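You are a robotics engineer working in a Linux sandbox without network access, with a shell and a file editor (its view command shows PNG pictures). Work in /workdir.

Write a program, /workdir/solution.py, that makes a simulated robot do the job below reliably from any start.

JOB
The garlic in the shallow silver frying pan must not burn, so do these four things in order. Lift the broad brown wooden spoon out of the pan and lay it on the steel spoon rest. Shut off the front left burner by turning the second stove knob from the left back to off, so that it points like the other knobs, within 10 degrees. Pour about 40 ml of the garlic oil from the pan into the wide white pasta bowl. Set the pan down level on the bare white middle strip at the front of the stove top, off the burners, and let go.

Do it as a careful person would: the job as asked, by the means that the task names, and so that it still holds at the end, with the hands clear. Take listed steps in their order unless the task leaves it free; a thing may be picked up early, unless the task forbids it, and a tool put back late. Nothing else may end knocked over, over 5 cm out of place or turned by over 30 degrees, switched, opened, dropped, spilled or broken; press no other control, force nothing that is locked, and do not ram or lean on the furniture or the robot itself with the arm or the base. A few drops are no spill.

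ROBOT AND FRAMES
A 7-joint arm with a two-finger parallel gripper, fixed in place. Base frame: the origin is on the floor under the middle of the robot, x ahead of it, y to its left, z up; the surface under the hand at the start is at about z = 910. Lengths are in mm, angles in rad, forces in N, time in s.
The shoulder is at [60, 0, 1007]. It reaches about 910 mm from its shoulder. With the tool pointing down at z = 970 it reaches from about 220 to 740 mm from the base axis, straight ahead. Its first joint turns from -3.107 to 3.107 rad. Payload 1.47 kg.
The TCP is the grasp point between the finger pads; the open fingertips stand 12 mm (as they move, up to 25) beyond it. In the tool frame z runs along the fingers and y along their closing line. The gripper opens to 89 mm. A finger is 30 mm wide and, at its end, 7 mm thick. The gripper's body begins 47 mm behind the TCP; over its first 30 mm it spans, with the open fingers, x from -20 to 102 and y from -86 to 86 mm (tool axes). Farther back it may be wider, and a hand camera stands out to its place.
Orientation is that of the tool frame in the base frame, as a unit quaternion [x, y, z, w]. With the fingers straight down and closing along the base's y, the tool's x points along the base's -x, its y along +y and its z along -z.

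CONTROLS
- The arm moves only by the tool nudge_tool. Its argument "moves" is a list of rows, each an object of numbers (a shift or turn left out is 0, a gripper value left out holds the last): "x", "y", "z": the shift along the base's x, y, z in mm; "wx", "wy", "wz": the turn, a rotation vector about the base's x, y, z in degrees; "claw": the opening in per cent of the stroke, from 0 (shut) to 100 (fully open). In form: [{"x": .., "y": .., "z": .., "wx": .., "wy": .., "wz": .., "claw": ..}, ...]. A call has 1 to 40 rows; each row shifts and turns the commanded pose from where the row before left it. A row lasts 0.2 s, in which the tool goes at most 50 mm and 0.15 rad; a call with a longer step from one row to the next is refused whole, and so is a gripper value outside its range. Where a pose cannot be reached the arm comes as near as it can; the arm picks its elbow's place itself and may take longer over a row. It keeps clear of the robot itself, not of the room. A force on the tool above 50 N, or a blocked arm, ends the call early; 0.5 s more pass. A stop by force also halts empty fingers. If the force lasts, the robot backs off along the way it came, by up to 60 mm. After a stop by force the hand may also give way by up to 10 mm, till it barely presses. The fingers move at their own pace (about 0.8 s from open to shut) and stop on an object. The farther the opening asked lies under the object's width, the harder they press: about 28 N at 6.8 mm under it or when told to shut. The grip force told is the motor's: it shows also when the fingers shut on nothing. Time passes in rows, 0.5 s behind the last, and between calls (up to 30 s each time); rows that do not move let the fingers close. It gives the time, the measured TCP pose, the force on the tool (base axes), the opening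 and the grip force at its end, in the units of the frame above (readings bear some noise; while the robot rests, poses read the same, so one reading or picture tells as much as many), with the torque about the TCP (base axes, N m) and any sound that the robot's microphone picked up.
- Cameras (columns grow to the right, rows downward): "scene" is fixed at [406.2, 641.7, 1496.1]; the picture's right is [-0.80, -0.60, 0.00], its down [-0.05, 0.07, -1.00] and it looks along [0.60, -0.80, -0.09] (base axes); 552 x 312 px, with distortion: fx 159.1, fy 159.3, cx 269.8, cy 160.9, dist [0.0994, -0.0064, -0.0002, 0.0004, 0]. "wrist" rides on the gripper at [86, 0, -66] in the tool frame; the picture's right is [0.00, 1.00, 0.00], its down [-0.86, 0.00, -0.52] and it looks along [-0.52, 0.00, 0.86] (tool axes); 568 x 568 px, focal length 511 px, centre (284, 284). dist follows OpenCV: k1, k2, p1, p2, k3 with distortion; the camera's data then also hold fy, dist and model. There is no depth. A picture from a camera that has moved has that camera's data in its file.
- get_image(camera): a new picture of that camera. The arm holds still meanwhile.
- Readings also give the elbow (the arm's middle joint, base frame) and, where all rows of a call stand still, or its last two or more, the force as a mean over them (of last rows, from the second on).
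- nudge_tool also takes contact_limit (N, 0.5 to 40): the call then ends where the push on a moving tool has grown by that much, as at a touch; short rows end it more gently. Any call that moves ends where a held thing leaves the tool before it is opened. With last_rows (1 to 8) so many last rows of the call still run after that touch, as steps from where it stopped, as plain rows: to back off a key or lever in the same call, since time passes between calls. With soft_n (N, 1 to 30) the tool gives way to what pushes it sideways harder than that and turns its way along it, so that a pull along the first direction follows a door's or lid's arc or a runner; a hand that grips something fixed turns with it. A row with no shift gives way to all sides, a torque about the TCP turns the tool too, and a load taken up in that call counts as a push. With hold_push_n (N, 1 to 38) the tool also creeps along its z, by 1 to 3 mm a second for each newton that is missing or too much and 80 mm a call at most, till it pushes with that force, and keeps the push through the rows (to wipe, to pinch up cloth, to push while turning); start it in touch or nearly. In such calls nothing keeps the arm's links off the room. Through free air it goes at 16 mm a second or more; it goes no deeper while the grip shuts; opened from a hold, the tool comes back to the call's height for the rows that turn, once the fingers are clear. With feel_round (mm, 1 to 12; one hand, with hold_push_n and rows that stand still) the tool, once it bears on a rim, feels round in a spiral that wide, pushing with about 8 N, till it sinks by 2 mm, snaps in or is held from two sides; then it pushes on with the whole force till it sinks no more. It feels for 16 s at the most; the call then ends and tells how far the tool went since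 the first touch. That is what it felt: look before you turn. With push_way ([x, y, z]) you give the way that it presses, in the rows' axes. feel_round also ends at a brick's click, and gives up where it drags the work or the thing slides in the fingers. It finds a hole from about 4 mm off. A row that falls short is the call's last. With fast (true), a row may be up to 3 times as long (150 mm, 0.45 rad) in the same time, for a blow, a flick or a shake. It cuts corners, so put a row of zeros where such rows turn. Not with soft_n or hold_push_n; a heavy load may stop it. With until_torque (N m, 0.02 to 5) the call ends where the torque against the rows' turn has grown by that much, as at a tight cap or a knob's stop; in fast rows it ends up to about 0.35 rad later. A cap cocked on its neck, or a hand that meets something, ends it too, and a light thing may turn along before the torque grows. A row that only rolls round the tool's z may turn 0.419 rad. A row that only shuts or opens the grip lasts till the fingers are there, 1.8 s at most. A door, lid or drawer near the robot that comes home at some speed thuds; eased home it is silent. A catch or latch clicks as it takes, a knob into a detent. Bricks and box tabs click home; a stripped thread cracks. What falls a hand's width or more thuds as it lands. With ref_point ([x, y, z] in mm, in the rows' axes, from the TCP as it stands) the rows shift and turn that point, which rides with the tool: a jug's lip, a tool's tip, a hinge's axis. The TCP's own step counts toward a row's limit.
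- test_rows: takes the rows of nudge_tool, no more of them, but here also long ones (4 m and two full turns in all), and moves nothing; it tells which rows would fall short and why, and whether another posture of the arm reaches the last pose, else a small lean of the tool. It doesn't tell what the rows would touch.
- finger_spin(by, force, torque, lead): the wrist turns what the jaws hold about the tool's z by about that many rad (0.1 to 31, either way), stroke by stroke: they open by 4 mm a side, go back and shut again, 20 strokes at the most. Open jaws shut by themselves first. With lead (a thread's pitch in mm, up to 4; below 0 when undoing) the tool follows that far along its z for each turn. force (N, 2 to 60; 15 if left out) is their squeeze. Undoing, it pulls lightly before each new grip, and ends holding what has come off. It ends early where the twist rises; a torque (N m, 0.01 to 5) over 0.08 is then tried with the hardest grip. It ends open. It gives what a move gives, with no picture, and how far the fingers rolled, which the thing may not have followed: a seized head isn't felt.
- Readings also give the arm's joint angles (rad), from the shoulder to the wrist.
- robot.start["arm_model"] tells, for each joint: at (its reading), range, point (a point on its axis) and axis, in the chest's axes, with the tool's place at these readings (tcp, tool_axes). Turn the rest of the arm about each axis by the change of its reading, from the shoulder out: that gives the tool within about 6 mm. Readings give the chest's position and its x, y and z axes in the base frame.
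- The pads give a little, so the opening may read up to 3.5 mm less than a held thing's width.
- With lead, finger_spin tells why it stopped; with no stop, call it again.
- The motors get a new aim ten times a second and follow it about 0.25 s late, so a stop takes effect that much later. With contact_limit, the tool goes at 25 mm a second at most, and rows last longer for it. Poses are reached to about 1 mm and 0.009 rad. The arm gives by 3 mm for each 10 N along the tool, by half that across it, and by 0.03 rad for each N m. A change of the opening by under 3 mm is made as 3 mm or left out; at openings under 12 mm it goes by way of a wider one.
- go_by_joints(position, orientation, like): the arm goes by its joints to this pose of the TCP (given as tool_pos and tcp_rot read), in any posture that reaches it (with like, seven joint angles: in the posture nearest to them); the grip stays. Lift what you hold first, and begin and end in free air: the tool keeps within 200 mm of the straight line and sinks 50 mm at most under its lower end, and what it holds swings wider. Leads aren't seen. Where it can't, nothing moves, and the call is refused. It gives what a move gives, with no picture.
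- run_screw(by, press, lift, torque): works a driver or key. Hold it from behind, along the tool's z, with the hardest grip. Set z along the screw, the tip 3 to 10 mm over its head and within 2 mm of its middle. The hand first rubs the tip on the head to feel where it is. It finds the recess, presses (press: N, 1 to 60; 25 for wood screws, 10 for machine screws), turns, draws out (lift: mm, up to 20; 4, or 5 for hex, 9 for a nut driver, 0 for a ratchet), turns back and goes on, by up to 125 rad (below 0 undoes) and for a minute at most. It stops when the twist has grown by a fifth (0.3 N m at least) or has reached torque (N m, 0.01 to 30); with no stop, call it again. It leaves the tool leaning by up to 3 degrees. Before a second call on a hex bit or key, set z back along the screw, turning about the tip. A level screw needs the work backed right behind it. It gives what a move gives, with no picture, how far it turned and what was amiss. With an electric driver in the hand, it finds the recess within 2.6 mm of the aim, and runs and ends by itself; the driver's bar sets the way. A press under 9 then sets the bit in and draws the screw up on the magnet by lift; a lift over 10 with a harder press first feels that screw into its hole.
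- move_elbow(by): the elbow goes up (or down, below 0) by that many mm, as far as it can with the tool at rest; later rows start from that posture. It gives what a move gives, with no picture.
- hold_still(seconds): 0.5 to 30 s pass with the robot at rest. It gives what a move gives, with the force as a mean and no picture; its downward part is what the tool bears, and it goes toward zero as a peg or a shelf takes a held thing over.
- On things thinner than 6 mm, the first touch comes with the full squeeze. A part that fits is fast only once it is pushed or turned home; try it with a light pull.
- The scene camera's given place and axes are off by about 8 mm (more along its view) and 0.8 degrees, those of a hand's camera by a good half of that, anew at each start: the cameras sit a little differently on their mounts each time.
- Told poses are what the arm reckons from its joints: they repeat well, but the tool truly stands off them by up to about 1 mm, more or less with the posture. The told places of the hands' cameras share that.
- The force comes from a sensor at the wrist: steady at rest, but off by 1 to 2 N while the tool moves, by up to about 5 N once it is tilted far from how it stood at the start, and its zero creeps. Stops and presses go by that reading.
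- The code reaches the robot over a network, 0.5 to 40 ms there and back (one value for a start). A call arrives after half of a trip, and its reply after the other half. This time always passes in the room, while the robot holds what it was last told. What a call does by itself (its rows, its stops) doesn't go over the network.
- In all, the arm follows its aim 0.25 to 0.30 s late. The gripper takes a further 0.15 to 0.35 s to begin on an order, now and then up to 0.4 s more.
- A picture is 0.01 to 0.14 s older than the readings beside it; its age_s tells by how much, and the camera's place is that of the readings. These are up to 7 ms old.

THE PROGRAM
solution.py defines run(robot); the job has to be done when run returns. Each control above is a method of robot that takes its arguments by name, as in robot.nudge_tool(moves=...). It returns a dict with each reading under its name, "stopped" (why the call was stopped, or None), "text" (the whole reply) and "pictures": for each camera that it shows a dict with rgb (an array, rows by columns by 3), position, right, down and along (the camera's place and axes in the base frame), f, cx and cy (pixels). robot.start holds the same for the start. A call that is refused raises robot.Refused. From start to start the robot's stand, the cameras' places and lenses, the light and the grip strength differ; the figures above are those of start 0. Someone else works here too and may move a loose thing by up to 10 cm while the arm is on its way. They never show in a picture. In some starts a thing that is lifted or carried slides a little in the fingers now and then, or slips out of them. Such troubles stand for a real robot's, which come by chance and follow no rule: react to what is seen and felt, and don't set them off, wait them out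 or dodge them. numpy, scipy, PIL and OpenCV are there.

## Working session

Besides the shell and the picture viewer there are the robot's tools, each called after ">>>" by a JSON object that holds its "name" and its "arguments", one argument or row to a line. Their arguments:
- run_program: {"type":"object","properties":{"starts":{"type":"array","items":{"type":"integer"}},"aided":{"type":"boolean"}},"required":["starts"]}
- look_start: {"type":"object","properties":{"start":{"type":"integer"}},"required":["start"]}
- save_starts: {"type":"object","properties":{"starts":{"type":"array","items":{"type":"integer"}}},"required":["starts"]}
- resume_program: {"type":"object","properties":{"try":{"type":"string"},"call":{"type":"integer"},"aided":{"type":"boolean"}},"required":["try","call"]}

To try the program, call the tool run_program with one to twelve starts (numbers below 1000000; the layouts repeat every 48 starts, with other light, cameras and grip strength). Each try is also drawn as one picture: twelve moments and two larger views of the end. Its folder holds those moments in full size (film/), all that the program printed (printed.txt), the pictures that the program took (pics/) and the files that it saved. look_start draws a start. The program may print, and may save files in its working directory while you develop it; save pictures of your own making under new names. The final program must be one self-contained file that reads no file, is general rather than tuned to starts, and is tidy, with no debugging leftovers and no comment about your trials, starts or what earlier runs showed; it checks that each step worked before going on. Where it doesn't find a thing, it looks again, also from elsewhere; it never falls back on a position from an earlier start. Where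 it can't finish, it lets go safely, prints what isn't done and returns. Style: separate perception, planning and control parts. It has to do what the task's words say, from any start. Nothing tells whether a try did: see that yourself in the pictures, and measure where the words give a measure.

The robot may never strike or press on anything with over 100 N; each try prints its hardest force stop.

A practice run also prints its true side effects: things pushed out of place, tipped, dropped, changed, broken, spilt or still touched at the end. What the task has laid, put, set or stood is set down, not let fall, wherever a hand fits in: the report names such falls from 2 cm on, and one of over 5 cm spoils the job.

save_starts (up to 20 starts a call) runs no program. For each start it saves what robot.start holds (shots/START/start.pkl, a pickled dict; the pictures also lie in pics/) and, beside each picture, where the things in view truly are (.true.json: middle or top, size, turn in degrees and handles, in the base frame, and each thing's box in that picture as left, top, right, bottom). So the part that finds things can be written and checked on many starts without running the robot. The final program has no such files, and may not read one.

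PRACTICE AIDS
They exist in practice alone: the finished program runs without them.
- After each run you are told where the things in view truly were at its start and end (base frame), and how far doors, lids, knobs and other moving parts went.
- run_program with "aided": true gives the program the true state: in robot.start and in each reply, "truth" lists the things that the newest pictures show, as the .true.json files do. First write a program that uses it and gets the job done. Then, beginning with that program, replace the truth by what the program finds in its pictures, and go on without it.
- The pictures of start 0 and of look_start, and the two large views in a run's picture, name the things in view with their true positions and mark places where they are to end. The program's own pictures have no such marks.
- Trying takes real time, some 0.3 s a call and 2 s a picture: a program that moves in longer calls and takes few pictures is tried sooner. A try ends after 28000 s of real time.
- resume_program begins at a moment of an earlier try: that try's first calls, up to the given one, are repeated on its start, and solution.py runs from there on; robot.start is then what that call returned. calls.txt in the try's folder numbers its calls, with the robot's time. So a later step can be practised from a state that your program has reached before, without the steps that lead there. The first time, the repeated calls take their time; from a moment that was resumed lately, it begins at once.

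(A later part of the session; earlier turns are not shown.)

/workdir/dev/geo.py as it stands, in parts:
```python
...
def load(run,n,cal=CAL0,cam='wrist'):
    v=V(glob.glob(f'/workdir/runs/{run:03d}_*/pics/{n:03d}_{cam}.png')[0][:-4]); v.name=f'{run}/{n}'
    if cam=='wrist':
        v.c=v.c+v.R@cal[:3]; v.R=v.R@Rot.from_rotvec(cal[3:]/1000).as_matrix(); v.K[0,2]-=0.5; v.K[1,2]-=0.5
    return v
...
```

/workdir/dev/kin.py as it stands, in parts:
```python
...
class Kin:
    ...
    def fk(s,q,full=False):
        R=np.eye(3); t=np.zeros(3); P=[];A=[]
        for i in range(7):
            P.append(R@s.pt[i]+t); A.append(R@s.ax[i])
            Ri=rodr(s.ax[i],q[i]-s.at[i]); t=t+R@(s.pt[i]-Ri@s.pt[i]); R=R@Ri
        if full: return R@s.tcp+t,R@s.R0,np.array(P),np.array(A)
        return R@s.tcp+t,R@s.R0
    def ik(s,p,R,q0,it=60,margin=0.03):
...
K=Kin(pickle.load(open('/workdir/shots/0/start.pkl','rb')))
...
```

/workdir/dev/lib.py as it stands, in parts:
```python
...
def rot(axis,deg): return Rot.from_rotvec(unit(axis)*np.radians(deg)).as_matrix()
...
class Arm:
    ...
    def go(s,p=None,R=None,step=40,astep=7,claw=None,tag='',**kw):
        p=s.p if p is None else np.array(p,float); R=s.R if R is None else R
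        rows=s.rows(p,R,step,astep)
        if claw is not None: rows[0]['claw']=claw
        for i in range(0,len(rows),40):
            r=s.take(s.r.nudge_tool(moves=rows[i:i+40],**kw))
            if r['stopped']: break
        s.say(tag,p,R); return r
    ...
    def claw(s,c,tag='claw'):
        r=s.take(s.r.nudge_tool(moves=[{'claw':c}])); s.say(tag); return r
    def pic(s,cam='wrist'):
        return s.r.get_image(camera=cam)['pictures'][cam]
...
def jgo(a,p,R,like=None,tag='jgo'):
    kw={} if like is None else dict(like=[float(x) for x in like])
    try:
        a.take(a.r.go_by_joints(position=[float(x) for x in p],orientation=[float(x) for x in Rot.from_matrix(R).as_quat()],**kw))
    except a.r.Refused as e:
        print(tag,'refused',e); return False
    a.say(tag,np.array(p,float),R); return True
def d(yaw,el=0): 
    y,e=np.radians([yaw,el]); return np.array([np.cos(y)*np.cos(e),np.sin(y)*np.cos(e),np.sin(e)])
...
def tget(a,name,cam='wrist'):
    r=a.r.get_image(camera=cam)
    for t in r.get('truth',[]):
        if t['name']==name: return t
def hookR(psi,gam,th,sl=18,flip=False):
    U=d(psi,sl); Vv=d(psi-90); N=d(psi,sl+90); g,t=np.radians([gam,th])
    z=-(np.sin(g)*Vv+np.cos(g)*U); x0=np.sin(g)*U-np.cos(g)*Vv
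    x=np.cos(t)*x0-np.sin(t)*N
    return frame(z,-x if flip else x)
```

```bash
cd /workdir; cat dev/kin.py; cat dev/ba.py; cat dev/geo.py; cat runs/014_start0/printed.txt | tail -60
```

```text
import numpy as np,pickle
from scipy.spatial.transform import Rotation as Rot
from scipy.optimize import least_squares
from lib import *
def rodr(a,t):
    K=np.array([[0,-a[2],a[1]],[a[2],0,-a[0]],[-a[1],a[0],0]]); return np.eye(3)+np.sin(t)*K+(1-np.cos(t))*K@K
class Kin:
    def __init__(s,start):
        m=start['arm_model']; c=np.array(start['chest position'])
        s.at=np.array(m['at']); s.lim=np.array(m['range']); s.pt=np.array(m['point'])+c; s.ax=np.array([unit(a) for a in m['axis']])
        s.tcp=np.array(m['tcp'])+c; s.R0=Rot.from_matrix(np.array(m['tool_axes']).T).as_matrix()
    def fk(s,q,full=False):
        R=np.eye(3); t=np.zeros(3); P=[];A=[]
        for i in range(7):
            P.append(R@s.pt[i]+t); A.append(R@s.ax[i])
            Ri=rodr(s.ax[i],q[i]-s.at[i]); t=t+R@(s.pt[i]-Ri@s.pt[i]); R=R@Ri
        if full: return R@s.tcp+t,R@s.R0,np.array(P),np.array(A)
        return R@s.tcp+t,R@s.R0
    def ik(s,p,R,q0,it=60,margin=0.03):
        q=np.array(q0,float)
        for _ in range(it):
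            pc,Rc,P,A=s.fk(q,True)
            e=np.r_[(p-pc)/300,Rot.from_matrix(R@Rc.T).as_rotvec()]
            if np.abs(e).max()<3e-4: return q,True
            J=np.vstack([np.cross(A,pc-P).T/300,A.T])
            free=np.ones(7,bool)
            for _ in range(3):
                Jf=J*free; dq=Jf.T@np.linalg.solve(Jf@Jf.T+1e-3*np.eye(6),e)
                dq*=min(1,0.4/np.abs(dq).max())
                bad=free&((q+dq<s.lim[:,0]+margin)|(q+dq>s.lim[:,1]-margin))
                if not bad.any(): break
                free&=~bad
            q=np.clip(q+dq,s.lim[:,0]+margin,s.lim[:,1]-margin)
        return q,False
K=Kin(pickle.load(open('/workdir/shots/0/start.pkl','rb')))
if __name__=='__main__':
    np.set_printoptions(precision=2,suppress=True,linewidth=200)
    print(K.fk([-1.98,-1.57,1.6,1.82,0.37,1.42,2.92]))
    print(K.fk(np.zeros(7),True))
    print(K.fk([0,0,0,1,0,0,0],True))
import glob,itertools
from geo import *
from scipy.optimize import least_squares
from scipy.spatial.transform import Rotation as Rot
def matches(vs):
    sift=cv2.SIFT_create(contrastThreshold=0.02); F=[]
    for v in vs:
        g=cv2.cvtColor(v.im,cv2.COLOR_BGR2GRAY); m=np.full(g.shape,255,np.uint8); m[380:,:110]=0; m[380:,460:]=0
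        k,d=sift.detectAndCompute(g,m); F.append((np.array([p.pt for p in k])-0.25,d))
    bf=cv2.BFMatcher(); O=[]
    for i,j in itertools.combinations(range(len(vs)),2):
        if np.linalg.norm(vs[i].c-vs[j].c)<20: continue
        for a,b in bf.knnMatch(F[i][1],F[j][1],k=2):
            if a.distance<0.7*b.distance: O.append((i,j,*F[i][0][a.queryIdx],*F[j][0][a.trainIdx]))
    return np.array(O)
def resid(x,vs,O,pp=(0,0)):
    dR=Rot.from_rotvec(x[3:6]/1000).as_matrix()
    C=np.array([v.c+v.R@x[:3] for v in vs]); R=np.array([v.R@dR for v in vs])
    i=O[:,0].astype(int); j=O[:,1].astype(int); f=vs[0].f*(1+(x[6]/1000 if len(x)>6 else 0))
    def ray(k,uv):
        r=np.einsum('nij,nj->ni',R[k],np.c_[(uv-283.5)/f,np.ones(len(k))]); return r/np.linalg.norm(r,axis=1)[:,None]
    a=ray(i,O[:,2:4]); b=ray(j,O[:,4:6]); t=C[j]-C[i]; t/=np.linalg.norm(t,axis=1)[:,None]
    e=np.einsum('ni,ni->n',np.cross(a,b),t)
    return f*e/np.sqrt((np.cross(a,t)**2).sum(1)+(np.cross(b,t)**2).sum(1))
if __name__=='__main__':
    fs=sorted(glob.glob('/workdir/runs/00[56]_start0/pics/*wrist.png')); fs=[f for f in fs if '000_' not in f]
    vs=[V(f[:-4]) for f in fs]; O=matches(vs); r=resid(np.zeros(6),vs,O); O=O[abs(r)<10]; print(len(O),np.median(abs(r)))
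    for n in (6,7):
        s=least_squares(resid,np.zeros(n),args=(vs,O),loss='cauchy',f_scale=0.7); print(s.x.round(2),np.median(abs(s.fun)),np.sqrt(np.diag(np.linalg.inv(s.jac.T@s.jac))).round(2))
import json,cv2,numpy as np
class V:
    def __init__(s,f):
        s.im=cv2.imread(f+'.png'); d=json.load(open(f+'.json')); s.d=d
        s.c=np.array(d['position']); s.R=np.column_stack([d['right'],d['down'],d['along']]); s.f=d['f']; s.cx=d['cx']; s.cy=d['cy']; s.dist=np.array(d.get('dist',[0,0,0,0,0.]),float)
        s.K=np.array([[s.f,0,s.cx],[0,d.get('fy',s.f),s.cy],[0,0,1]])
    def proj(s,P):
        q=(np.atleast_2d(np.array(P,float))-s.c)@s.R
        return cv2.projectPoints(q,np.zeros(3),np.zeros(3),s.K,s.dist)[0][:,0]
    def ray(s,u,v):
        n=cv2.undistortPoints(np.array([[[u,v]]],float),s.K,s.dist)[0,0]
        r=s.R@np.r_[n,1]; return r/np.linalg.norm(r)
    def onz(s,u,v,z):
        r=s.ray(u,v); return s.c+r*(z-s.c[2])/r[2]
def tri(*obs):
    A=np.zeros((3,3));b=np.zeros(3)
    for v,u,w in obs:
        r=v.ray(u,w);M=np.eye(3)-np.outer(r,r);A+=M;b+=M@v.c
    P=np.linalg.solve(A,b); return np.round(P,1),[np.round(v.proj(P)[0]-[u,w],1).tolist() for v,u,w in obs]
from scipy.spatial.transform import Rotation as Rot
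from scipy.optimize import least_squares
from scipy.ndimage import map_coordinates, gaussian_filter
import glob
CAL0=np.array([-2.19,-2.32,2.95,-6.44,5.96,8.34])
def load(run,n,cal=CAL0,cam='wrist'):
    v=V(glob.glob(f'/workdir/runs/{run:03d}_*/pics/{n:03d}_{cam}.png')[0][:-4]); v.name=f'{run}/{n}'
    if cam=='wrist':
        v.c=v.c+v.R@cal[:3]; v.R=v.R@Rot.from_rotvec(cal[3:]/1000).as_matrix(); v.K[0,2]-=0.5; v.K[1,2]-=0.5
    return v
def ortho(v,o,ex,ey,w,h,s=2):
    X,Y=np.meshgrid(np.arange(w[0]*s,w[1]*s)/s,np.arange(h[0]*s,h[1]*s)/s)
    P=np.array(o,float)+X[...,None]*np.array(ex)+Y[...,None]*np.array(ey)
    uv=v.proj(P.reshape(-1,3)).reshape(X.shape+(2,)).astype(np.float32)
    return cv2.remap(v.im,uv[...,0],uv[...,1],cv2.INTER_CUBIC)
def circ(x,n=120):
    a=np.linspace(0,2*np.pi,n,endpoint=False); return np.c_[x[0]+x[3]*np.cos(a),x[1]+x[3]*np.sin(a),np.full(n,x[2])]
def fitcurve(fn,x0,vs,reach=(8,5,3,2),thr=3):
    x=np.array(x0,float)
    for r in reach:
        obs=[]
        for v in vs:
            uv=v.proj(fn(x)); t=np.roll(uv,-1,0)-np.roll(uv,1,0); n=np.c_[t[:,1],-t[:,0]]; n/=np.linalg.norm(n,axis=1)[:,None]
            s=np.arange(-r-1,r+1.01,0.25); pts=uv[:,None]+s[None,:,None]*n[:,None]
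            g=np.stack([map_coordinates(gaussian_filter(v.im[...,c].astype(float),0.7),[pts[...,1],pts[...,0]],order=1,cval=np.nan) for c in range(3)],-1)
            gr=np.linalg.norm(g[:,8:]-g[:,:-8],axis=-1); ok=~np.isnan(gr).any(1); gr=np.nan_to_num(gr); k=gr.argmax(1); ok&=gr.max(1)>thr
            obs.append((v,ok,uv+s[4:-4][k][:,None]*n,n))
        def res(x): return np.concatenate([((v.proj(fn(x))-p)*n).sum(1)[ok] for v,ok,p,n in obs])
        so=least_squares(res,x,loss='cauchy',f_scale=0.5); x=so.x
    return x.round(2),np.median(abs(so.fun)).round(2)
def draw(v,curves,s=1,crop=None):
    im=cv2.resize(v.im,None,fx=s,fy=s,interpolation=cv2.INTER_CUBIC)
    for c in curves:
        for p in (v.proj(c)+0.5)*s:
            if np.abs(p).max()<5000: cv2.circle(im,(int(p[0]),int(p[1])),1,(255,255,0),-1)
    if crop: im=im[crop[1]*s:crop[3]*s,crop[0]*s:crop[2]*s]
    return im
 t=75.8 p=[ 325.3 -380.5 1088.4] err [ 0.8 -0.1  0. ] 0.4 F=[2.7, 0.6, -8.7] M=[0.97, 1.45, -0.32] w=44.8 g=17.6 q=[-2.11 -1.39  1.44  2.67  0.88  0.    2.66] stop=None
{'name': 'frying pan', 'centre': [401.0, -422.0, 1075.0], 'size': [468.0, 265.0, 88.0], 'yaw': 152.0, 'tilt': 0, 'foot_top_z': [1029.0, 1121.0], 'handles': [[270.0, -352.0, 1103.0]]}
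 t=80.7 p=[ 316.3 -255.2 1102.7] err [ -0.7 -12.5   4.3] 4.5 F=[0.8, 1.9, -9.4] M=[1.55, 0.58, 0.06] w=44.8 g=17.0 q=[-2.15 -2.01  1.14  2.27  0.46  1.31  3.05] stop=None
{'name': 'frying pan', 'centre': [350.0, -334.0, 1086.0], 'size': [468.0, 265.0, 88.0], 'yaw': 114.0, 'tilt': 2, 'foot_top_z': [1034.0, 1138.0], 'handles': [[290.0, -199.0, 1120.0]]}
 t=81.9 p=[ 304.3 -249.1 1104.6] err [122.4 -72.3   6.2] 40.3 F=[0.7, 2.1, -8.8] M=[1.6, 0.42, 0.14] w=44.8 g=17.3 q=[-2.17 -2.01  1.13  2.26  0.42  1.36  3.05] stop=None
{'name': 'frying pan', 'centre': [333.0, -330.0, 1087.0], 'size': [468.0, 265.0, 88.0], 'yaw': 110.0, 'tilt': 2, 'foot_top_z': [1033.0, 1141.0], 'handles': [[282.0, -191.0, 1122.0]]}
W t= 88.0 [ 0.7    2.033 -8.933  1.612  0.427  0.133] [0.058 0.075 0.075 0.009 0.007 0.009] 44.8 17.1 []
W t= 98.6 [ 0.7    1.967 -9.     1.607  0.433  0.123] [0.082 0.047 0.    0.005 0.005 0.012] 44.8 17.2 []
W t= 104.6 [ 0.7    2.033 -8.917  1.61   0.427  0.133] [0.058 0.094 0.069 0.01  0.011 0.012] 44.8 17.5 []
 t=114.7 p=[ 181.8 -182.6 1086. ] err [ 2.3  0.8 -2.3] 0.6 F=[-0.2, 3.1, -8.7] M=[1.38, -0.77, 0.48] w=44.8 g=16.8 q=[-2.35 -1.99  1.15  2.26  0.15  1.8   3.03] stop=None
W t= 120.8 [-0.225  3.125 -9.1    1.4   -0.72   0.452] [0.043 0.043 0.    0.    0.    0.004] 44.8 17.8 []
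 t=123.1 p=[ 175.5 -195.9 1121.1] err [ 0.3 -0.7 -0.6] 0.5 F=[-0.4, 2.9, -9.2] M=[1.27, -0.68, 0.42] w=44.8 g=17.2 q=[-2.44 -1.84  1.07  2.2   0.08  1.78  2.92] stop=None
W t= 129.2 [-0.45   3.05  -9.175  1.272 -0.692  0.435] [0.05  0.112 0.083 0.004 0.008 0.017] 44.8 17.4 []
 t=130.6 p=[ 173.1 -201.5 1137.5] err [ 0.1 -0.4  0.1] 0.3 F=[-0.4, 2.9, -9.0] M=[1.21, -0.67, 0.42] w=44.8 g=17.2 q=[-2.47 -1.78  1.04  2.17  0.05  1.77  2.86] stop=None
W t= 136.6 [-0.375  2.925 -9.025  1.228 -0.688  0.41 ] [0.083 0.043 0.083 0.004 0.015 0.007] 44.8 17.1 []
0
 t=137.8 p=[ 171.6 -205.8 1147.9] err [ 0.2 -0.3  0.2] 0.4 F=[-0.4, 3.1, -9.0] M=[1.18, -0.67, 0.44] w=44.4 g=16.7 q=[-2.5  -1.74  1.02  2.14  0.03  1.76  2.84] stop=None
W t= 143.8 [-0.525  3.05  -9.025  1.197 -0.682  0.435] [0.083 0.05  0.109 0.008 0.015 0.005] 44.4 17.1 []
0
 t=145.0 p=[ 169.3 -209.8 1158. ] err [-0.4  0.4  0.2] 0.5 F=[-0.6, 3.0, -9.3] M=[1.16, -0.65, 0.42] w=44.4 g=16.4 q=[-2.52 -1.7   1.    2.11  0.01  1.77  2.81] stop=None
W t= 151.1 [-0.525  3.    -9.125  1.152 -0.668  0.42 ] [0.043 0.071 0.043 0.004 0.008 0.012] 44.4 16.4 []
0
 t=152.2 p=[ 168.8 -215.6 1168.1] err [ 0.9 -0.4  0.3] 0.3 F=[-0.4, 2.9, -9.0] M=[1.13, -0.66, 0.41] w=44.0 g=15.8 q=[-2.54 -1.66  1.    2.09 -0.01  1.76  2.78] stop=None
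W t= 158.3 [-0.5    3.1   -9.15   1.128 -0.65   0.432] [0.071 0.071 0.05  0.004 0.01  0.011] 44.0 16.0 []
0
 t=159.5 p=[ 166.1 -220.1 1177.2] err [ 0.1  0.4 -0.3] 0.2 F=[-0.5, 3.1, -9.0] M=[1.08, -0.66, 0.44] w=44.0 g=15.5 q=[-2.57 -1.62  0.98  2.06 -0.02  1.76  2.75] stop=None
W t= 165.5 [-0.5    3.25  -9.125  1.078 -0.64   0.448] [0.071 0.112 0.043 0.004 0.007 0.013] 44.0 15.5 []
0
{'name': 'frying pan', 'centre': [141.0, -285.0, 1123.0], 'size': [468.0, 265.0, 88.0], 'yaw': 70.0, 'tilt': 28, 'foot_top_z': [973.0, 1273.0], 'handles': [[182.0, -175.0, 1220.0]]} {'name': 'pasta bowl', 'centre': [62.0, -469.0, 956.0], 'size': [230.0, 226.0, 45.0], 'yaw': 180.0, 'tilt': 0, 'foot_top_z': [934.0, 979.0]}
 t=169.4 p=[ 179.  -183.6 1108.7] err [-0.5 -0.2  0.4] 0.5 F=[-0.4, 2.8, -8.5] M=[1.39, -0.83, 0.42] w=44.0 g=15.4 q=[-2.38 -1.94  1.1   2.24  0.1   1.78  3.  ] stop=None
 t=171.1 p=[ 182.  -179.6 1105.9] err [ 0.1 -2.8  7.5] 4.7 F=[-0.4, 3.1, -8.9] M=[1.47, -0.79, 0.45] w=44.0 g=15.1 q=[-2.38 -2.01  1.1   2.25  0.12  1.78  3.05] stop=None
W t= 177.2 [-0.4    3.267 -8.767  1.455 -0.8    0.472] [0.    0.075 0.047 0.008 0.006 0.007] 44.0 16.0 []
W t= 187.7 [-0.367  3.267 -8.633  1.453 -0.813  0.473] [0.047 0.047 0.047 0.005 0.009 0.005] 44.0 15.0 []
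{'name': 'frying pan', 'centre': [151.0, -259.0, 1085.0], 'size': [468.0, 265.0, 88.0], 'yaw': 70.0, 'tilt': 4, 'foot_top_z': [1024.0, 1147.0], 'handles': [[202.0, -122.0, 1126.0]]}
```

View /workdir/runs/014_start0/film.png

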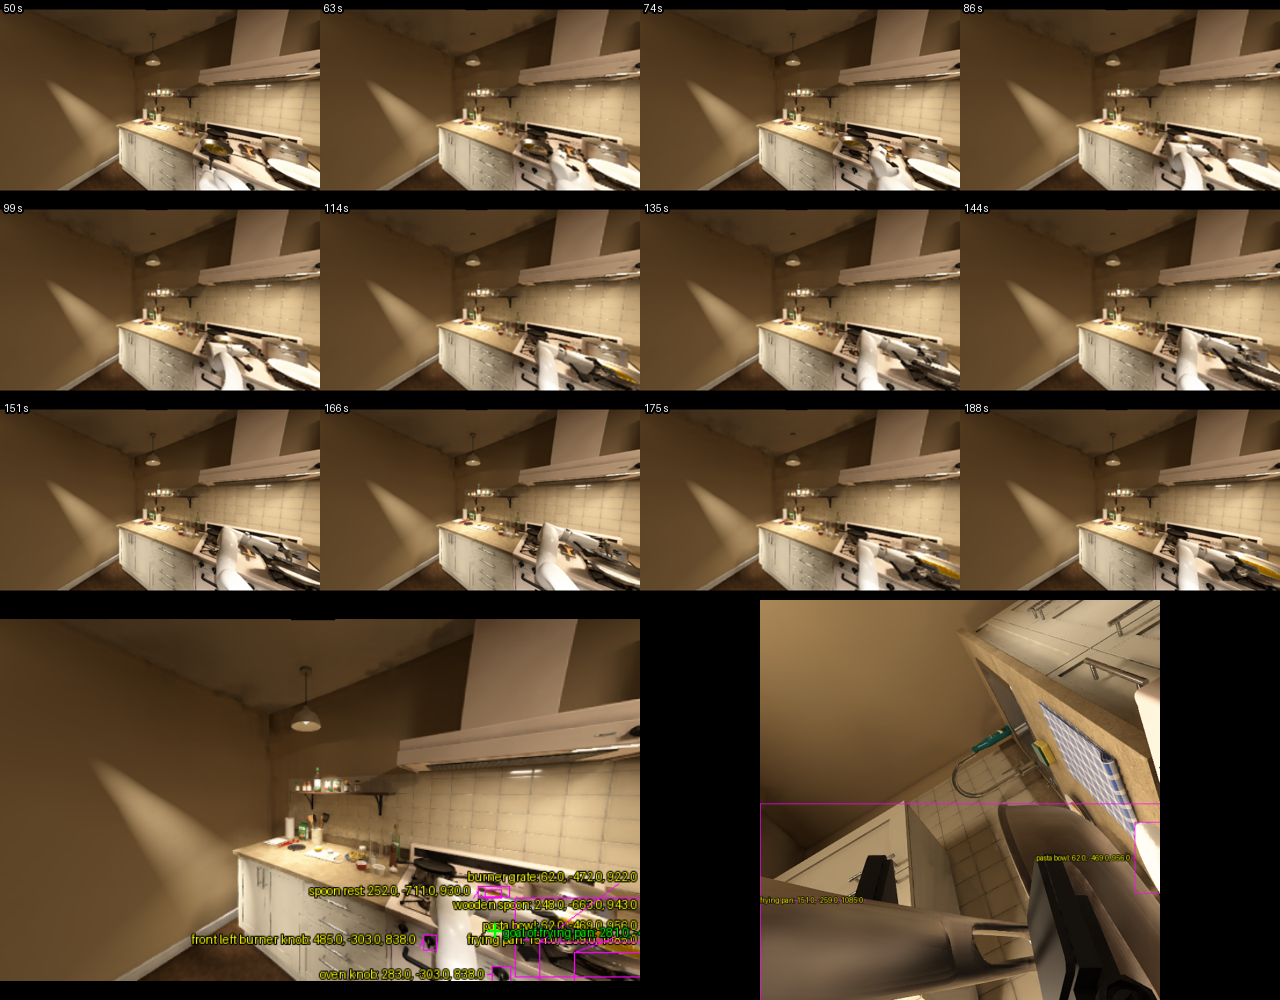

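```bash
cd /workdir; cat dev/t1.py; cat runs/013_start0/printed.txt; cat runs/013_start0/calls.txt | tail -25 | cut -c1-200; cd dev; python3 -c "
from kin import *
np.set_printoptions(precision=2,suppress=True,linewidth=200)
print(K.lim); print(K.fk(np.zeros(7),True))
import pickle
s=pickle.load(open('/workdir/shots/0/start.pkl','rb')); print(s.keys()); print(s['text'])
"
```

```text
from kin import *
np.set_printoptions(precision=2,suppress=True,linewidth=200)
rng=np.random.default_rng(0)
def sols(p,R,n=40):
    out=[]
    for _ in range(n):
        q0=rng.uniform(K.lim[:,0],K.lim[:,1]); q,ok=K.ik(p,R,q0,it=80)
        if ok:
            P=K.fk(q,True)[2]
            if P[3][2]>1100 : out.append(np.r_[q,P[3]])
    return np.array(out)
def d(yaw,el): 
    y,e=np.radians([yaw,el]); return np.array([np.cos(y)*np.cos(e),np.sin(y)*np.cos(e),np.sin(e)])
if __name__=='__main__':
  for off in [(0,0,0),(0,-100,0),(100,-50,0)]:
    for lean in (5,20):
        print('off',off,'lean',lean)
        s=sols(np.array([300,-407,1025.])+off,frame(-d(147,90-lean+11),d(147,0)))
        print(s[np.argsort(s[:,2])][::3] if len(s) else None)
        s=sols(np.array([240,-575,970.])+off,frame(-d(90,90-lean),d(90,0)))
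        print(s[np.argsort(s[:,2])][::3] if len(s) else None)
claw t=51.9 p=[ 484.8 -150.3  949.9]  F=[1.8, 0.4, 1.2] M=[0.15, 0.07, -0.26] w=55.2 g=0.1 q=[-1.62 -1.16  1.63  2.37 -0.22  0.75  1.77] stop=None
 t=53.4 p=[ 379.4 -248.  1050.5] err [ 0.7  0.5 -0.5] 0.4 F=[1.7, 0.7, 1.2] M=[0.13, 0.02, -0.23] w=55.2 g=0.0 q=[-1.62 -1.11  1.28  2.5  -0.33  0.81  1.61] stop=None
 t=57.1 p=[ 347.6 -284.4 1009.5] err [-0.   0.3 -0.9] 0.6 F=[2.1, 0.9, 1.1] M=[0.17, 0.03, -0.31] w=55.2 g=0.0 q=[-1.69 -1.62  1.58  2.79  0.56  0.36  2.85] stop=None
 t=58.0 p=[ 343.6 -343.5 1003.1] err [0.2 0.5 0.6] 0.5 F=[2.2, 0.4, 1.7] M=[0.22, 0.03, -0.33] w=55.2 g=0.1 q=[-1.96 -1.55  1.65  2.73  0.77  0.13  2.68] stop=None
in t=61.2 p=[ 339.7 -391.7  996.6] err [-0.3 -0.2  0.3] 0.2 F=[2.0, 0.6, 1.5] M=[0.19, 0.03, -0.3] w=55.2 g=0.0 q=[-2.19 -1.41  1.69  2.66  0.78 -0.09  2.63] stop=None
raise t=63.2 p=[ 339.8 -391.5 1011.9] err [-0.2 -0.  -1.4] 0.4 F=[2.1, 0.5, -2.9] M=[0.32, 0.14, -0.31] w=56.0 g=2.1 q=[-2.18 -1.42  1.66  2.65  0.87 -0.07  2.73] stop=None
{'name': 'frying pan', 'centre': [411.0, -429.0, 988.0], 'size': [468.0, 265.0, 88.0], 'yaw': 152.0, 'tilt': 3, 'foot_top_z': [930.0, 1047.0], 'handles': [[282.0, -359.0, 1026.0]]}
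claw t=64.3 p=[ 339.8 -391.8 1012.4]  F=[1.8, 0.8, -2.9] M=[0.29, 0.13, -0.3] w=43.6 g=2.0 q=[-2.19 -1.42  1.66  2.65  0.87 -0.07  2.73] stop=None
{'name': 'frying pan', 'centre': [411.0, -432.0, 992.0], 'size': [468.0, 265.0, 88.0], 'yaw': 152.0, 'tilt': 4, 'foot_top_z': [928.0, 1055.0], 'handles': [[282.0, -364.0, 1033.0]]}
raise t=66.2 p=[ 340.8 -391.6 1020.2] err [ 0.8 -0.1 -1.1] 2.3 F=[1.8, 0.8, -7.8] M=[0.85, 1.27, -0.28] w=44.8 g=18.1 q=[-2.18 -1.4   1.62  2.64  0.88 -0.04  2.72] stop=None
{'name': 'frying pan', 'centre': [415.0, -432.0, 997.0], 'size': [468.0, 265.0, 88.0], 'yaw': 152.0, 'tilt': 6, 'foot_top_z': [929.0, 1065.0], 'handles': [[287.0, -364.0, 1042.0]]}
lift t=67.9 p=[ 340.7 -391.7 1030.8] err [-0.1 -0.1  0.6] 2.0 F=[2.3, -0.1, -8.5] M=[0.89, 1.36, -0.4] w=44.8 g=16.9 q=[-2.17 -1.41  1.6   2.63  0.89 -0.03  2.73] stop=None
{'name': 'frying pan', 'centre': [416.0, -433.0, 1011.0], 'size': [468.0, 265.0, 88.0], 'yaw': 152.0, 'tilt': 4, 'foot_top_z': [951.0, 1071.0], 'handles': [[287.0, -364.0, 1051.0]]}
lift t=70.0 p=[ 340.4 -391.5 1042.1] err [-0.3  0.2  1.3] 0.3 F=[2.0, 0.6, -8.7] M=[0.97, 1.46, -0.3] w=44.8 g=17.5 q=[-2.17 -1.4   1.57  2.63  0.88 -0.02  2.71] stop=None
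{'name': 'frying pan', 'centre': [415.0, -433.0, 1022.0], 'size': [468.0, 265.0, 88.0], 'yaw': 152.0, 'tilt': 4, 'foot_top_z': [962.0, 1082.0], 'handles': [[286.0, -364.0, 1062.0]]}
ref t=73.6 p=[ 340.2 -391.5 1042.1]  F=[2.1, 0.6, -8.8] M=[0.96, 1.46, -0.32] w=44.8 g=16.9 q=[-2.17 -1.4   1.57  2.63  0.88 -0.02  2.71] stop=None
36 46.3 s nudge_tool
37 48.0 s nudge_tool
38 49.2 s nudge_tool
39 49.2 s get_image
40 50.5 s nudge_tool
41 50.5 s get_image
42 51.9 s nudge_tool
43 53.4 s nudge_tool
44 57.1 s nudge_tool
45 57.1 s get_image
46 58.0 s nudge_tool
47 61.2 s nudge_tool
48 61.2 s get_image
49 63.2 s nudge_tool
50 63.2 s get_image
51 64.3 s nudge_tool
52 64.4 s get_image
53 66.2 s nudge_tool
54 66.2 s get_image
55 67.9 s nudge_tool
56 67.9 s get_image
57 70.0 s nudge_tool
58 70.1 s get_image
59 73.6 s hold_still
60 73.6 s get_image
[[-3.05  3.05]
 [-2.02  2.06]
 [-3.05  3.05]
 [-0.05  3.16]
 [-3.05  3.05]
 [-1.66  3.11]
 [-3.05  3.05]]
(array([ -41.04,    0.01, 1889.25]), array([[-1.,  0.,  0.],
       [-0., -1.,  0.],
       [ 0.,  0.,  1.]]), array([[  60.  ,    0.  , 1007.  ],
       [  60.  ,    0.  , 1007.  ],
       [  59.98,    0.05, 1299.98],
       [ 112.53,    0.05, 1299.99],
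       [  35.05,   -0.03, 1642.5 ],
       [  35.05,   -0.03, 1642.5 ],
       [ -40.97,    0.  , 1739.55]]), array([[ 0.,  0.,  1.],
       [-0.,  1.,  0.],
       [ 0., -0.,  1.],
       [-0.,  1., -0.],
       [ 0., -0.,  1.],
       [-0.,  1., -0.],
       [ 0.,  0.,  1.]]))
dict_keys(['stopped', 'text', 't', 'tool_pos', 'tcp_rot', 'ft_force', 'moment', 'gripper_width', 'grip_force', 'joint angles', 'elbow', 'chest position', 'chest axes', 'pictures', 'arm_model'])
t: 0.0
tool_pos: [145.3, -431.2, 1190.7]
tcp_rot: [0.0, 1.0, 0.0, 0.0]
ft_force: [0.0, 0.0, 0.0]
moment: [0.0, 0.0, 0.0]
gripper_width: 88.8
grip_force: 0.0
joint angles: [-1.37, -0.044, -0.005, 1.44, 0.0, 1.745, 1.766]
elbow: [67.9, -39.1, 1302.0]
chest position: [-0.0, 0.0, 1007.0]
chest axes: [[1.0, 0.0, 0.0], [0.0, 1.0, 0.0], [0.0, 0.0, 1.0]]
```

```bash
cd /workdir/dev; cat > t2.py <<'EOF'
from kin import *
import sys
np.set_printoptions(precision=2,suppress=True,linewidth=220)
rng=np.random.default_rng(0)
def sf(yaw,roll=0): return rot(d(yaw),-roll)@np.column_stack([d(yaw),d(yaw+90),[0,0,1]])
def path(off,gam,flip,psi_p,psi_s,th=47):
    S0=sf(152); G=np.array([178,0,57.]); RT=S0.T@hookR(152,gam,th,flip=flip)
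    lip=np.array([0,135,46.])
    keys=[([497,-477,934],152,0),([497,-477,1000],152,0),([330,-440,1000],psi_p,0)]
    for roll,z in((0,1046),(15,1020),(32,1005)):
        L=np.array([61.5,-469,z])-20*d(psi_p+90); keys.append((L-sf(psi_p,roll)@lip,psi_p,roll))
    keys+= [keys[3],([287,-385,1000],psi_s,0),([287,-385,914],psi_s,0)]
    out=[]
    for (c0,y0,r0),(c1,y1,r1) in zip(keys,keys[1:]):
        for t in np.linspace(0,1,6)[:-1]:
            S=sf(y0+(y1-y0)*t,r0+(r1-r0)*t); c=np.array(c0)*(1-t)+np.array(c1)*t+off
            out.append((c+S@G,S@RT))
    S=sf(psi_s); out.append((np.array(keys[-1][0])+off+S@G,S@RT))
    return out
if __name__=='__main__':
  print(sf(90,30)@[0,135,0])
  for flip in (False,True):
   for off in [(0,0,0),(100,-50,0),(0,-100,0)]:
    P=path(np.array(off),65,flip,100,100); print('flip',flip,off); res=[]
    for _ in range(60):
        q,ok=K.ik(*P[0],rng.uniform(K.lim[:,0],K.lim[:,1]),it=80)
        if not ok: continue
        Q=[q]
        for p,R in P[1:]:
            q,ok=K.ik(p,R,q,it=30)
            if not ok: break
            Q.append(q)
        if not ok: continue
        Q=np.array(Q); m=np.minimum(Q-K.lim[:,0],K.lim[:,1]-Q).min(); E=np.array([K.fk(q,True)[2][3] for q in Q])
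        res.append((m,Q[0],Q[25],Q[-1],E[0],E[:,2].min()))
    for r in sorted(res,key=lambda r:-r[0])[:7]: print(round(r[0],2),*r[1:5],round(r[5]))
EOF
time python3 t2.py
```

```text
[-116.91    0.    -67.5 ]
flip False (0, 0, 0)
0.59 [-1.57 -0.19  0.99  2.57 -1.82  1.03 -1.64] [-1.23 -0.79  0.52  2.53 -0.59  1.39 -2.19] [-2.09 -0.44  1.9   2.34 -0.61  1.7  -1.75] [ 103.84   27.41 1300.15] 1246
0.58 [ 0.99  1.04 -1.78  2.54 -1.53  0.22 -1.53] [ 1.6   0.96 -2.43  2.55 -0.38  1.26 -2.4 ] [ 1.23  0.93 -1.47  2.37 -0.32  1.49 -2.1 ] [ 239.05  177.42 1165.32] 1165
0.58 [ 0.97  1.12 -1.78  2.54 -1.48  0.14 -1.55] [ 1.6   0.97 -2.43  2.55 -0.37  1.26 -2.41] [ 1.23  0.94 -1.47  2.38 -0.31  1.49 -2.11] [ 249.7   184.3  1143.56] 1144
0.57 [ 0.5  -0.21 -1.02  2.59 -1.94  1.34 -1.73] [ 0.45 -0.84 -0.6   2.42 -1.08  2.21 -1.59] [ 0.65  0.23 -0.81  2.31 -0.72  1.84 -1.6 ] [  50.82  -56.13 1299.18] 1234
0.52 [ 0.95 -0.86 -1.38  2.64 -2.25  1.88 -1.99] [ 0.83 -1.08 -0.73  2.37 -1.14  2.53 -1.41] [ 1.81 -0.56 -1.83  2.23 -0.93  2.32 -1.2 ] [ -22.7  -205.2  1206.14] 1179
0.51 [-2.19  0.87  1.76  2.65 -2.26  1.89 -2.  ] [-2.29  1.1   2.4   2.37 -1.15  2.55 -1.4 ] [-1.35  0.59  1.33  2.23 -0.94  2.34 -1.18] [ -23.7  -207.88 1202.95] 1176
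0.5 [ 1.31  0.32 -1.92  2.56 -1.78  0.9  -1.61] [ 1.81  0.83 -2.56  2.53 -0.53  1.35 -2.25] [ 1.14  0.59 -1.35  2.35 -0.53  1.62 -1.86] [ 127.35   60.18 1290.63] 1236
flip False (100, -50, 0)
0.98 [-0.24  0.23 -0.31  2.18 -1.8   1.11 -1.74] [-0.15 -0.25 -0.3   2.15 -0.9   1.71 -1.79] [-0.05  0.46 -0.17  1.88 -0.85  1.95 -1.67] [ 168.25  -42.73 1280.97] 1239
0.79 [-1.06  0.25  0.57  2.19 -1.89  1.28 -1.78] [-1.08 -0.28  0.51  2.17 -0.76  1.55 -1.92] [-0.78  0.58  0.71  1.84 -1.04  2.24 -1.48] [ 141.62  -87.43 1279.59] 1229
0.74 [-1.19  0.28  0.71  2.2  -1.92  1.32 -1.79] [-1.22 -0.31  0.63  2.18 -0.72  1.52 -1.95] [-0.87  0.63  0.83  1.83 -1.08  2.3  -1.45] [ 136.05  -97.24 1277.87] 1223
0.67 [-1.33  0.32  0.86  2.2  -1.95  1.37 -1.81] [-1.37 -0.35  0.75  2.18 -0.68  1.48 -1.99] [-0.95  0.69  0.94  1.83 -1.12  2.36 -1.41] [ 128.7  -110.37 1274.79] 1213
0.6 [ 1.53 -0.5  -1.94  2.22 -2.06  1.55 -1.88] [ 0.8  -0.55 -1.01  2.1  -1.12  2.07 -1.6 ] [ 0.66  0.73 -1.02  1.93 -0.55  1.67 -1.95] [ 102.83 -158.98 1254.98] 1204
0.58 [-2.44 -1.3   1.55  2.29 -0.56  0.08 -2.25] [-2.02 -0.9   1.12  2.23 -0.15  1.23 -2.46] [-2.26 -1.2   1.75  1.97 -0.17  1.5  -2.32] [ 308.82  142.78 1086.48] 1086
0.53 [-1.7   0.65  1.34  2.23 -2.15  1.67 -1.94] [-2.19  0.68  2.09  2.09 -1.19  2.2  -1.55] [-1.03  0.78  1.07  1.81 -1.17  2.45 -1.36] [  86.75 -191.4  1233.42] 1195
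flip False (0, -100, 0)
0.81 [-0.61  0.09 -0.18  2.35 -2.07  1.01 -1.64] [-0.56 -0.43 -0.19  2.33 -1.01  1.5  -1.97] [-0.43  0.23  0.06  2.22 -1.01  1.85 -1.61] [ 117.46  -51.77 1294.44] 1278
0.81 [ 0.19  0.16 -1.01  2.34 -2.03  0.91 -1.59] [ 0.26 -0.65 -0.77  2.3  -1.24  1.89 -1.81] [ 0.41  0.32 -0.83  2.24 -0.89  1.67 -1.71] [ 141.38  -29.66 1291.78] 1262
0.81 [-1.01  0.09  0.22  2.35 -2.08  1.04 -1.66] [-0.97 -0.43  0.14  2.35 -0.91  1.37 -2.04] [-0.83  0.26  0.48  2.21 -1.06  1.93 -1.56] [ 110.62  -58.27 1294.49] 1277
0.79 [-1.38  0.1   0.61  2.35 -2.09  1.07 -1.67] [-1.33 -0.48  0.43  2.37 -0.79  1.26 -2.13] [-1.2   0.36  0.9   2.2  -1.12  2.05 -1.51] [ 103.01  -65.6  1294.15] 1270
0.79 [-1.41  0.1   0.63  2.35 -2.09  1.07 -1.68] [-1.35 -0.48  0.44  2.37 -0.78  1.25 -2.14] [-1.22  0.37  0.92  2.2  -1.12  2.06 -1.5 ] [ 102.45  -66.12 1294.12] 1269
0.58 [ 0.45  0.31 -1.31  2.32 -1.99  0.78 -1.53] [ 1.5   0.58 -2.48  2.39 -0.64  1.14 -2.25] [ 0.74  0.54 -1.21  2.27 -0.74  1.49 -1.85] [ 174.36   -0.85 1281.82] 1242
0.56 [ 1.29 -0.17 -2.05  2.36 -2.12  1.14 -1.72] [ 1.51  0.57 -2.49  2.38 -0.65  1.15 -2.24] [ 0.72  0.52 -1.19  2.26 -0.76  1.51 -1.84] [  84.38  -83.9  1291.55] 1252
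flip True (0, 0, 0)
0.6 [-2.02 -0.6   1.35  2.55 -1.69  0.63  1.58] [-1.44 -0.9   0.65  2.54 -0.45  1.3   0.81] [-1.94 -0.77  1.71  2.37 -0.42  1.54  1.15] [ 174.46  118.   1255.17] 1211
0.59 [ 1.07  0.72 -1.78  2.54 -1.65  0.52  1.6 ] [ 1.67  0.92 -2.47  2.55 -0.43  1.29  0.79] [ 1.21  0.83 -1.45  2.37 -0.38  1.52  1.11] [ 193.84  138.62 1233.89] 1200
0.58 [-2.15 -1.01  1.36  2.54 -1.54  0.24  1.61] [-1.53 -0.96  0.71  2.55 -0.38  1.26  0.74] [-1.91 -0.92  1.67  2.38 -0.32  1.49  1.04] [ 236.02  175.31 1171.  ] 1171
0.58 [-0.36 -0.11 -0.18  2.58 -1.88  1.19  1.46] [-0.32 -0.65 -0.13  2.47 -0.9   1.78  1.3 ] [-0.23  0.17  0.1   2.29 -0.79  1.96  1.65] [  75.16  -15.9  1303.85] 1272
0.58 [-0.22 -0.11 -0.32  2.58 -1.89  1.21  1.45] [-0.18 -0.66 -0.22  2.46 -0.93  1.84  1.34] [-0.08  0.16 -0.05  2.3  -0.78  1.94  1.63] [  72.73  -19.78 1303.73] 1270
0.51 [ 0.95 -0.87 -1.38  2.65 -2.26  1.89  1.15] [ 0.84 -1.09 -0.74  2.37 -1.14  2.54  1.74] [ 1.8  -0.58 -1.82  2.23 -0.93  2.33  1.95] [ -23.28 -206.45 1204.6 ] 1178
0.44 [ 0.96  1.4  -1.59  2.72 -0.   -0.12  0.43] [ 1.22  1.34 -2.24  2.57  0.08  1.19  0.3 ] [ 1.27  1.55 -1.55  2.39  0.12  1.43  0.54] [ 269.51  205.47 1056.92] 1013
flip True (100, -50, 0)
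0.8 [ 0.7   1.26 -1.6   2.27 -0.72  0.11  1.01] [ 1.17  0.83 -2.04  2.23 -0.22  1.24  0.75] [ 0.86  1.13 -1.35  1.97 -0.23  1.51  0.88] [ 306.3   139.5  1099.07] 1099
0.59 [ 1.52 -0.51 -1.92  2.22 -2.07  1.56  1.26] [ 0.81 -0.55 -1.01  2.1  -1.12  2.07  1.54] [ 0.7   0.78 -1.08  1.94 -0.51  1.64  1.15] [ 101.14 -162.1  1253.25] 1197
0.59 [-2.43 -1.34  1.56  2.3  -0.38  0.06  0.74] [-2.07 -1.    1.12  2.23 -0.05  1.22  0.6 ] [-2.25 -1.3   1.7   1.97 -0.09  1.49  0.74] [ 310.82  145.77 1073.75] 1074
0.53 [ 1.97 -0.27 -2.45  2.2  -1.91  1.31  1.35] [ 1.93  0.31 -2.52  2.18 -0.73  1.52  1.2 ] [ 2.28 -0.62 -2.33  1.84 -1.08  2.29  1.69] [ 136.6   -96.11 1278.12] 1224
0.32 [ 2.19 -0.24 -2.7   2.19 -1.88  1.25  1.37] [ 2.19  0.27 -2.74  2.17 -0.78  1.57  1.24] [ 2.45 -0.54 -2.54  1.85 -1.01  2.19  1.63] [ 145.65  -80.38 1280.52] 1232
0.27 [-2.43 -1.49  1.64  2.3   0.41  0.06  0.12] [-2.29 -1.42  1.1   2.22  0.38  1.29  0.22] [-2.24 -1.76  1.5   1.96  0.28  1.53  0.39] [ 315.49  151.39 1027.58] 957
0.23 [-2.43 -1.51  1.64  2.29  0.49  0.07  0.06] [-2.32 -1.45  1.09  2.21  0.42  1.31  0.18] [-2.24 -1.8   1.48  1.96  0.32  1.54  0.36] [ 315.81  151.49 1022.19] 946
flip True (0, -100, 0)
0.81 [-0.46  0.09 -0.34  2.35 -2.06  1.    1.5 ] [-0.39 -0.45 -0.32  2.33 -1.05  1.56  1.2 ] [-0.27  0.23 -0.1   2.22 -0.99  1.82  1.52] [ 120.3   -49.05 1294.34] 1278
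0.81 [-0.32  0.1  -0.48  2.34 -2.06  0.98  1.51] [-0.24 -0.47 -0.44  2.32 -1.08  1.62  1.23] [-0.13  0.23 -0.25  2.22 -0.98  1.79  1.51] [ 123.23  -46.3  1294.16] 1278
0.79 [-1.51  0.11  0.74  2.36 -2.1   1.08  1.46] [-1.44 -0.51  0.51  2.37 -0.75  1.22  0.98] [-1.31  0.42  1.02  2.19 -1.15  2.11  1.66] [  99.66  -68.77 1293.89] 1264
0.74 [ 0.54  0.98 -1.61  2.23 -1.94  0.19  1.98] [ 1.26  0.72 -2.32  2.4  -0.46  1.04  0.74] [ 0.89  0.87 -1.41  2.3  -0.49  1.3   1.07] [ 294.64   80.8  1171.37] 1171
0.71 [ 0.55  0.65 -1.5   2.28 -1.93  0.49  1.77] [ 1.31  0.69 -2.35  2.4  -0.5   1.06  0.78] [ 0.87  0.8  -1.38  2.29 -0.55  1.34  1.12] [ 240.07   49.78 1238.73] 1203
0.59 [ 0.44  0.3  -1.3   2.32 -2.    0.79  1.61] [ 1.48  0.59 -2.46  2.39 -0.63  1.13  0.88] [ 0.76  0.57 -1.23  2.27 -0.72  1.47  1.27] [ 171.78   -3.03 1282.86] 1238
0.53 [ 0.53  1.37 -1.54  2.49  0.02 -0.3   0.37] [ 0.87  1.16 -2.11  2.42  0.15  0.96  0.25] [ 0.96  1.53 -1.55  2.33  0.11  1.18  0.53] [ 334.42  100.96 1062.71] 1018/workdir/dev/kin.py:29: RuntimeWarning: divide by zero encountered in scalar divide
  dq*=min(1,0.4/np.abs(dq).max())

real	0m9.262s
user	0m9.315s
sys	0m0.040s
```

```bash
cd /workdir; cat > solution.py <<'EOF'
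import sys; sys.path.insert(0,'/workdir/dev')
from lib import *
def sf(yaw,tilt=0,roll=0): return rot(d(yaw),-roll)@np.column_stack([d(yaw,tilt),d(yaw+90),d(yaw,tilt+90)])
def run(robot):
    a=Arm(robot)
    G=np.array([497,-477,934.])+sf(152)@[178,0,57]
    a.go([450,-200,1100],claw=62)
    R=hookR(152,65,30)
    jgo(a,G-R[:,2]*110+[0,0,90],R,like=[-0.6,0,-0.2,2.4,-1.9,1.1,-1.7])
    a.go(G-R[:,2]*60+[0,0,8],R); a.pic()
    a.go(G+[0,0,5],R,step=10,tag='in',contact_limit=5); a.pic()
    a.go(G+[0,0,22],hookR(152,65,43),step=4,astep=2,tag='raise'); print(tget(a,'frying pan'))
    a.claw(48)
    a.go(G+[0,0,30],hookR(152,65,47),step=4,astep=2,tag='raise'); print(tget(a,'frying pan'))
    a.go(G+[0,0,45],hookR(152,65,47),step=4,astep=2,tag='lift'); print(tget(a,'frying pan'))
    a.go(G+[0,0,65],hookR(152,65,51),step=4,astep=2,tag='lift'); print(tget(a,'frying pan'))
    v=[]
    for i in range(200):
        r=robot.hold_still(seconds=0.5); v.append([r['t']]+r['ft_force']+r['moment'])
    v=np.array(v); print(v.reshape(10,20,7).mean(1).round(4)); print(v.std(0)); print(r['text'])
    v=[]
    for i in range(60):
        r=robot.nudge_tool(moves=[{'x':0}]); v.append([r['t']]+r['ft_force']+r['moment'])
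    v=np.array(v); print(v.reshape(3,20,7).mean(1).round(4)); print(v.std(0)); print(r['text'])
    print(robot.test_rows(moves=[{'x':1}]))
    r=robot.get_image(camera='wrist'); print(r['text'], r.keys())
EOF
```

```text
(no output)
```

>>> {"name": "resume_program", "arguments": {
  "try": "010_start0",
  "call": 41,
  "aided": true
}}

```text
start 0: the program ran to its end; ended at 318 s after 277 calls; force stops 0; side effects: frying pan is still touched; picture: runs/015_start0/film.png
truly, at the start (base frame, mm): wooden spoon middle [369.0, -452.0, 985.0], turned 147.0 degrees; spoon rest middle [252.0, -711.0, 930.0], turned -91.0 degrees; front left burner knob middle [485.0, -303.0, 838.0], turned to 90.0 degrees (shut 0.0, open 165.0); frying pan middle [408.0, -429.0, 978.0], turned 152.0 degrees; pasta bowl middle [62.0, -469.0, 956.0], turned 180.0 degrees; stove middle strip top [281.0, -435.0, 914.0], turned 180.0 degrees; burner grate middle [62.0, -472.0, 922.0], turned 180.0 degrees; stock pot lid middle [62.0, -699.0, 1094.0], turned -90.0 degrees; stock pot middle [62.0, -699.0, 1003.0], turned -90.0 degrees; burner grate middle [62.0, -696.0, 922.0], turned 0.0 degrees; oven knob middle [283.0, -303.0, 838.0], turned to 0.0 degrees (shut 0.0, open 265.0); burner grate middle [500.0, -472.0, 922.0], turned -180.0 degrees
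truly, at the end (base frame, mm): spoon rest middle [252.0, -711.0, 930.0], turned -91.0 degrees; front left burner knob middle [485.0, -303.0, 838.0], turned to -0.0 degrees (shut 0.0, open 165.0); frying pan middle [414.0, -434.0, 1042.0], turned 152.0 degrees; pasta bowl middle [62.0, -469.0, 956.0], turned 180.0 degrees; burner grate middle [500.0, -473.0, 922.0], turned 180.0 degrees; oven knob middle [283.0, -303.0, 838.0], turned to 0.0 degrees (shut 0.0, open 265.0); burner grate middle [62.0, -472.0, 922.0], turned 180.0 degrees; back left burner knob middle [585.0, -303.0, 838.0], turned to 0.0 degrees (shut 0.0, open 165.0); saucepan middle [425.0, -684.0, 993.0], turned 155.0 degrees; burner grate middle [500.0, -696.0, 922.0], turned 0.0 degrees; cast iron griddle middle [552.0, -699.0, 1027.0], turned 30.0 degrees; stock pot lid middle [62.0, -699.0, 1094.0], turned -90.0 degrees; stock pot middle [62.0, -699.0, 1003.0], turned -90.0 degrees; burner grate middle [62.0, -696.0, 922.0], turned 0.0 degrees
truly, parts that move: front left burner knob turns from 0 (shut) to 165 (open) degrees: 90 at the start, -0 to 90 on the way, -0 at the end; oven knob turns from 0 (shut) to 265 (open) degrees: 0 at the start, 0 to 0 on the way, 0 at the end; back left burner knob turns from 0 (shut) to 165 (open) degrees: 0 at the start, 0 to 0 on the way, 0 at the end
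ize': [305.0, 72.0, 10.0], 'yaw': 89.0, 'tilt': 8, 'foot_top_z': [917.0, 970.0]}, {'name': 'spoon rest', 'centre': [252.0, -711.0, 930.0], 'size': [245.0, 118.0, 31.0], 'yaw': -91.0, 'tilt': 0, 'foot_top_z': [914.0, 945.0]}, {'name': 'frying pan', 'centre': [414.0, -434.0, 1042.0], 'size': [468.0, 265.0, 88.0], 'yaw': 152.0, 'tilt': 2, 'foot_top_z': [992.0, 1091.0], 'handles': [[283.0, -364.0, 1073.0]]}, {'name': 'pasta bowl', 'centre': [62.0, -469.0, 956.0], 'size': [230.0, 226.0, 45.0], 'yaw': 180.0, 'tilt': 0, 'foot_top_z': [934.0, 979.0]}, {'name': 'stove middle strip', 'top': [281.0, -435.0, 914.0], 'size': [194.0, 250.0], 'yaw': 180.0}, {'name': 'burner grate', 'centre': [500.0, -473.0, 922.0], 'size': [223.0, 230.0, 24.0], 'yaw': 180.0, 'tilt': 0, 'foot_top_z': [910.0, 934.0]}, {'name': 'oven knob', 'centre': [283.0, -303.0, 838.0], 'handles': [[283.0, -293.0, 838.0]], 'moves': 'turns', 'axis': [0.0, 1.0, 0.0], 'pivot': [283.0, -313.0, 838.0], 'now': 0.0, 'shut_open': [0.0, 265.0]}, {'name': 'burner grate', 'centre': [62.0, -472.0, 922.0], 'size': [223.0, 230.0, 24.0], 'yaw': 180.0, 'tilt': 0, 'foot_top_z': [910.0, 934.0]}, {'name': 'back left burner knob', 'centre': [585.0, -303.0, 838.0], 'handles': [[585.0, -293.0, 838.0]], 'moves': 'turns', 'axis': [0.0, 1.0, 0.0], 'pivot': [585.0, -313.0, 838.0], 'now': 0.0, 'shut_open': [0.0, 165.0]}, {'name': 'saucepan', 'centre': [425.0, -684.0, 993.0], 'size': [381.0, 208.0, 117.0], 'yaw': 155.0, 'tilt': 0, 'foot_top_z': [934.0, 1051.0], 'handles': [[308.0, -636.0, 1039.0]]}, {'name': 'burner grate', 'centre': [500.0, -696.0, 922.0], 'size': [223.0, 230.0, 24.0], 'yaw': 0.0, 'tilt': 0, 'foot_top_z': [910.0, 934.0]}, {'name': 'cast iron griddle', 'centre': [552.0, -699.0, 1027.0], 'size': [314.0, 200.0, 17.0], 'yaw': 30.0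, 'tilt': 0, 'foot_top_z': [1019.0, 1036.0], 'handles': [[638.0, -649.0, 1031.0]]}, {'name': 'stock pot lid', 'centre': [62.0, -699.0, 1094.0], 'size': [220.0, 220.0, 59.0], 'yaw': -90.0, 'tilt': 0, 'foot_top_z': [1064.0, 1124.0], 'handles': [[62.0, -699.0, 1118.0]]}, {'name': 'stock pot', 'centre': [62.0, -699.0, 1003.0], 'size': [278.0, 218.0, 137.0], 'yaw': -90.0, 'tilt': 0, 'foot_top_z': [934.0, 1071.0], 'handles': [[62.0, -834.0, 1041.0], [62.0, -564.0, 1041.0]]}, {'name': 'burner grate', 'centre': [62.0, -696.0, 922.0], 'size': [223.0, 230.0, 24.0], 'yaw': 0.0, 'tilt': 0, 'foot_top_z': [910.0, 934.0]}], 'pictures': {}}
taken dict_keys(['stopped', 'text', 'taken', 'truth', 'pictures'])
```

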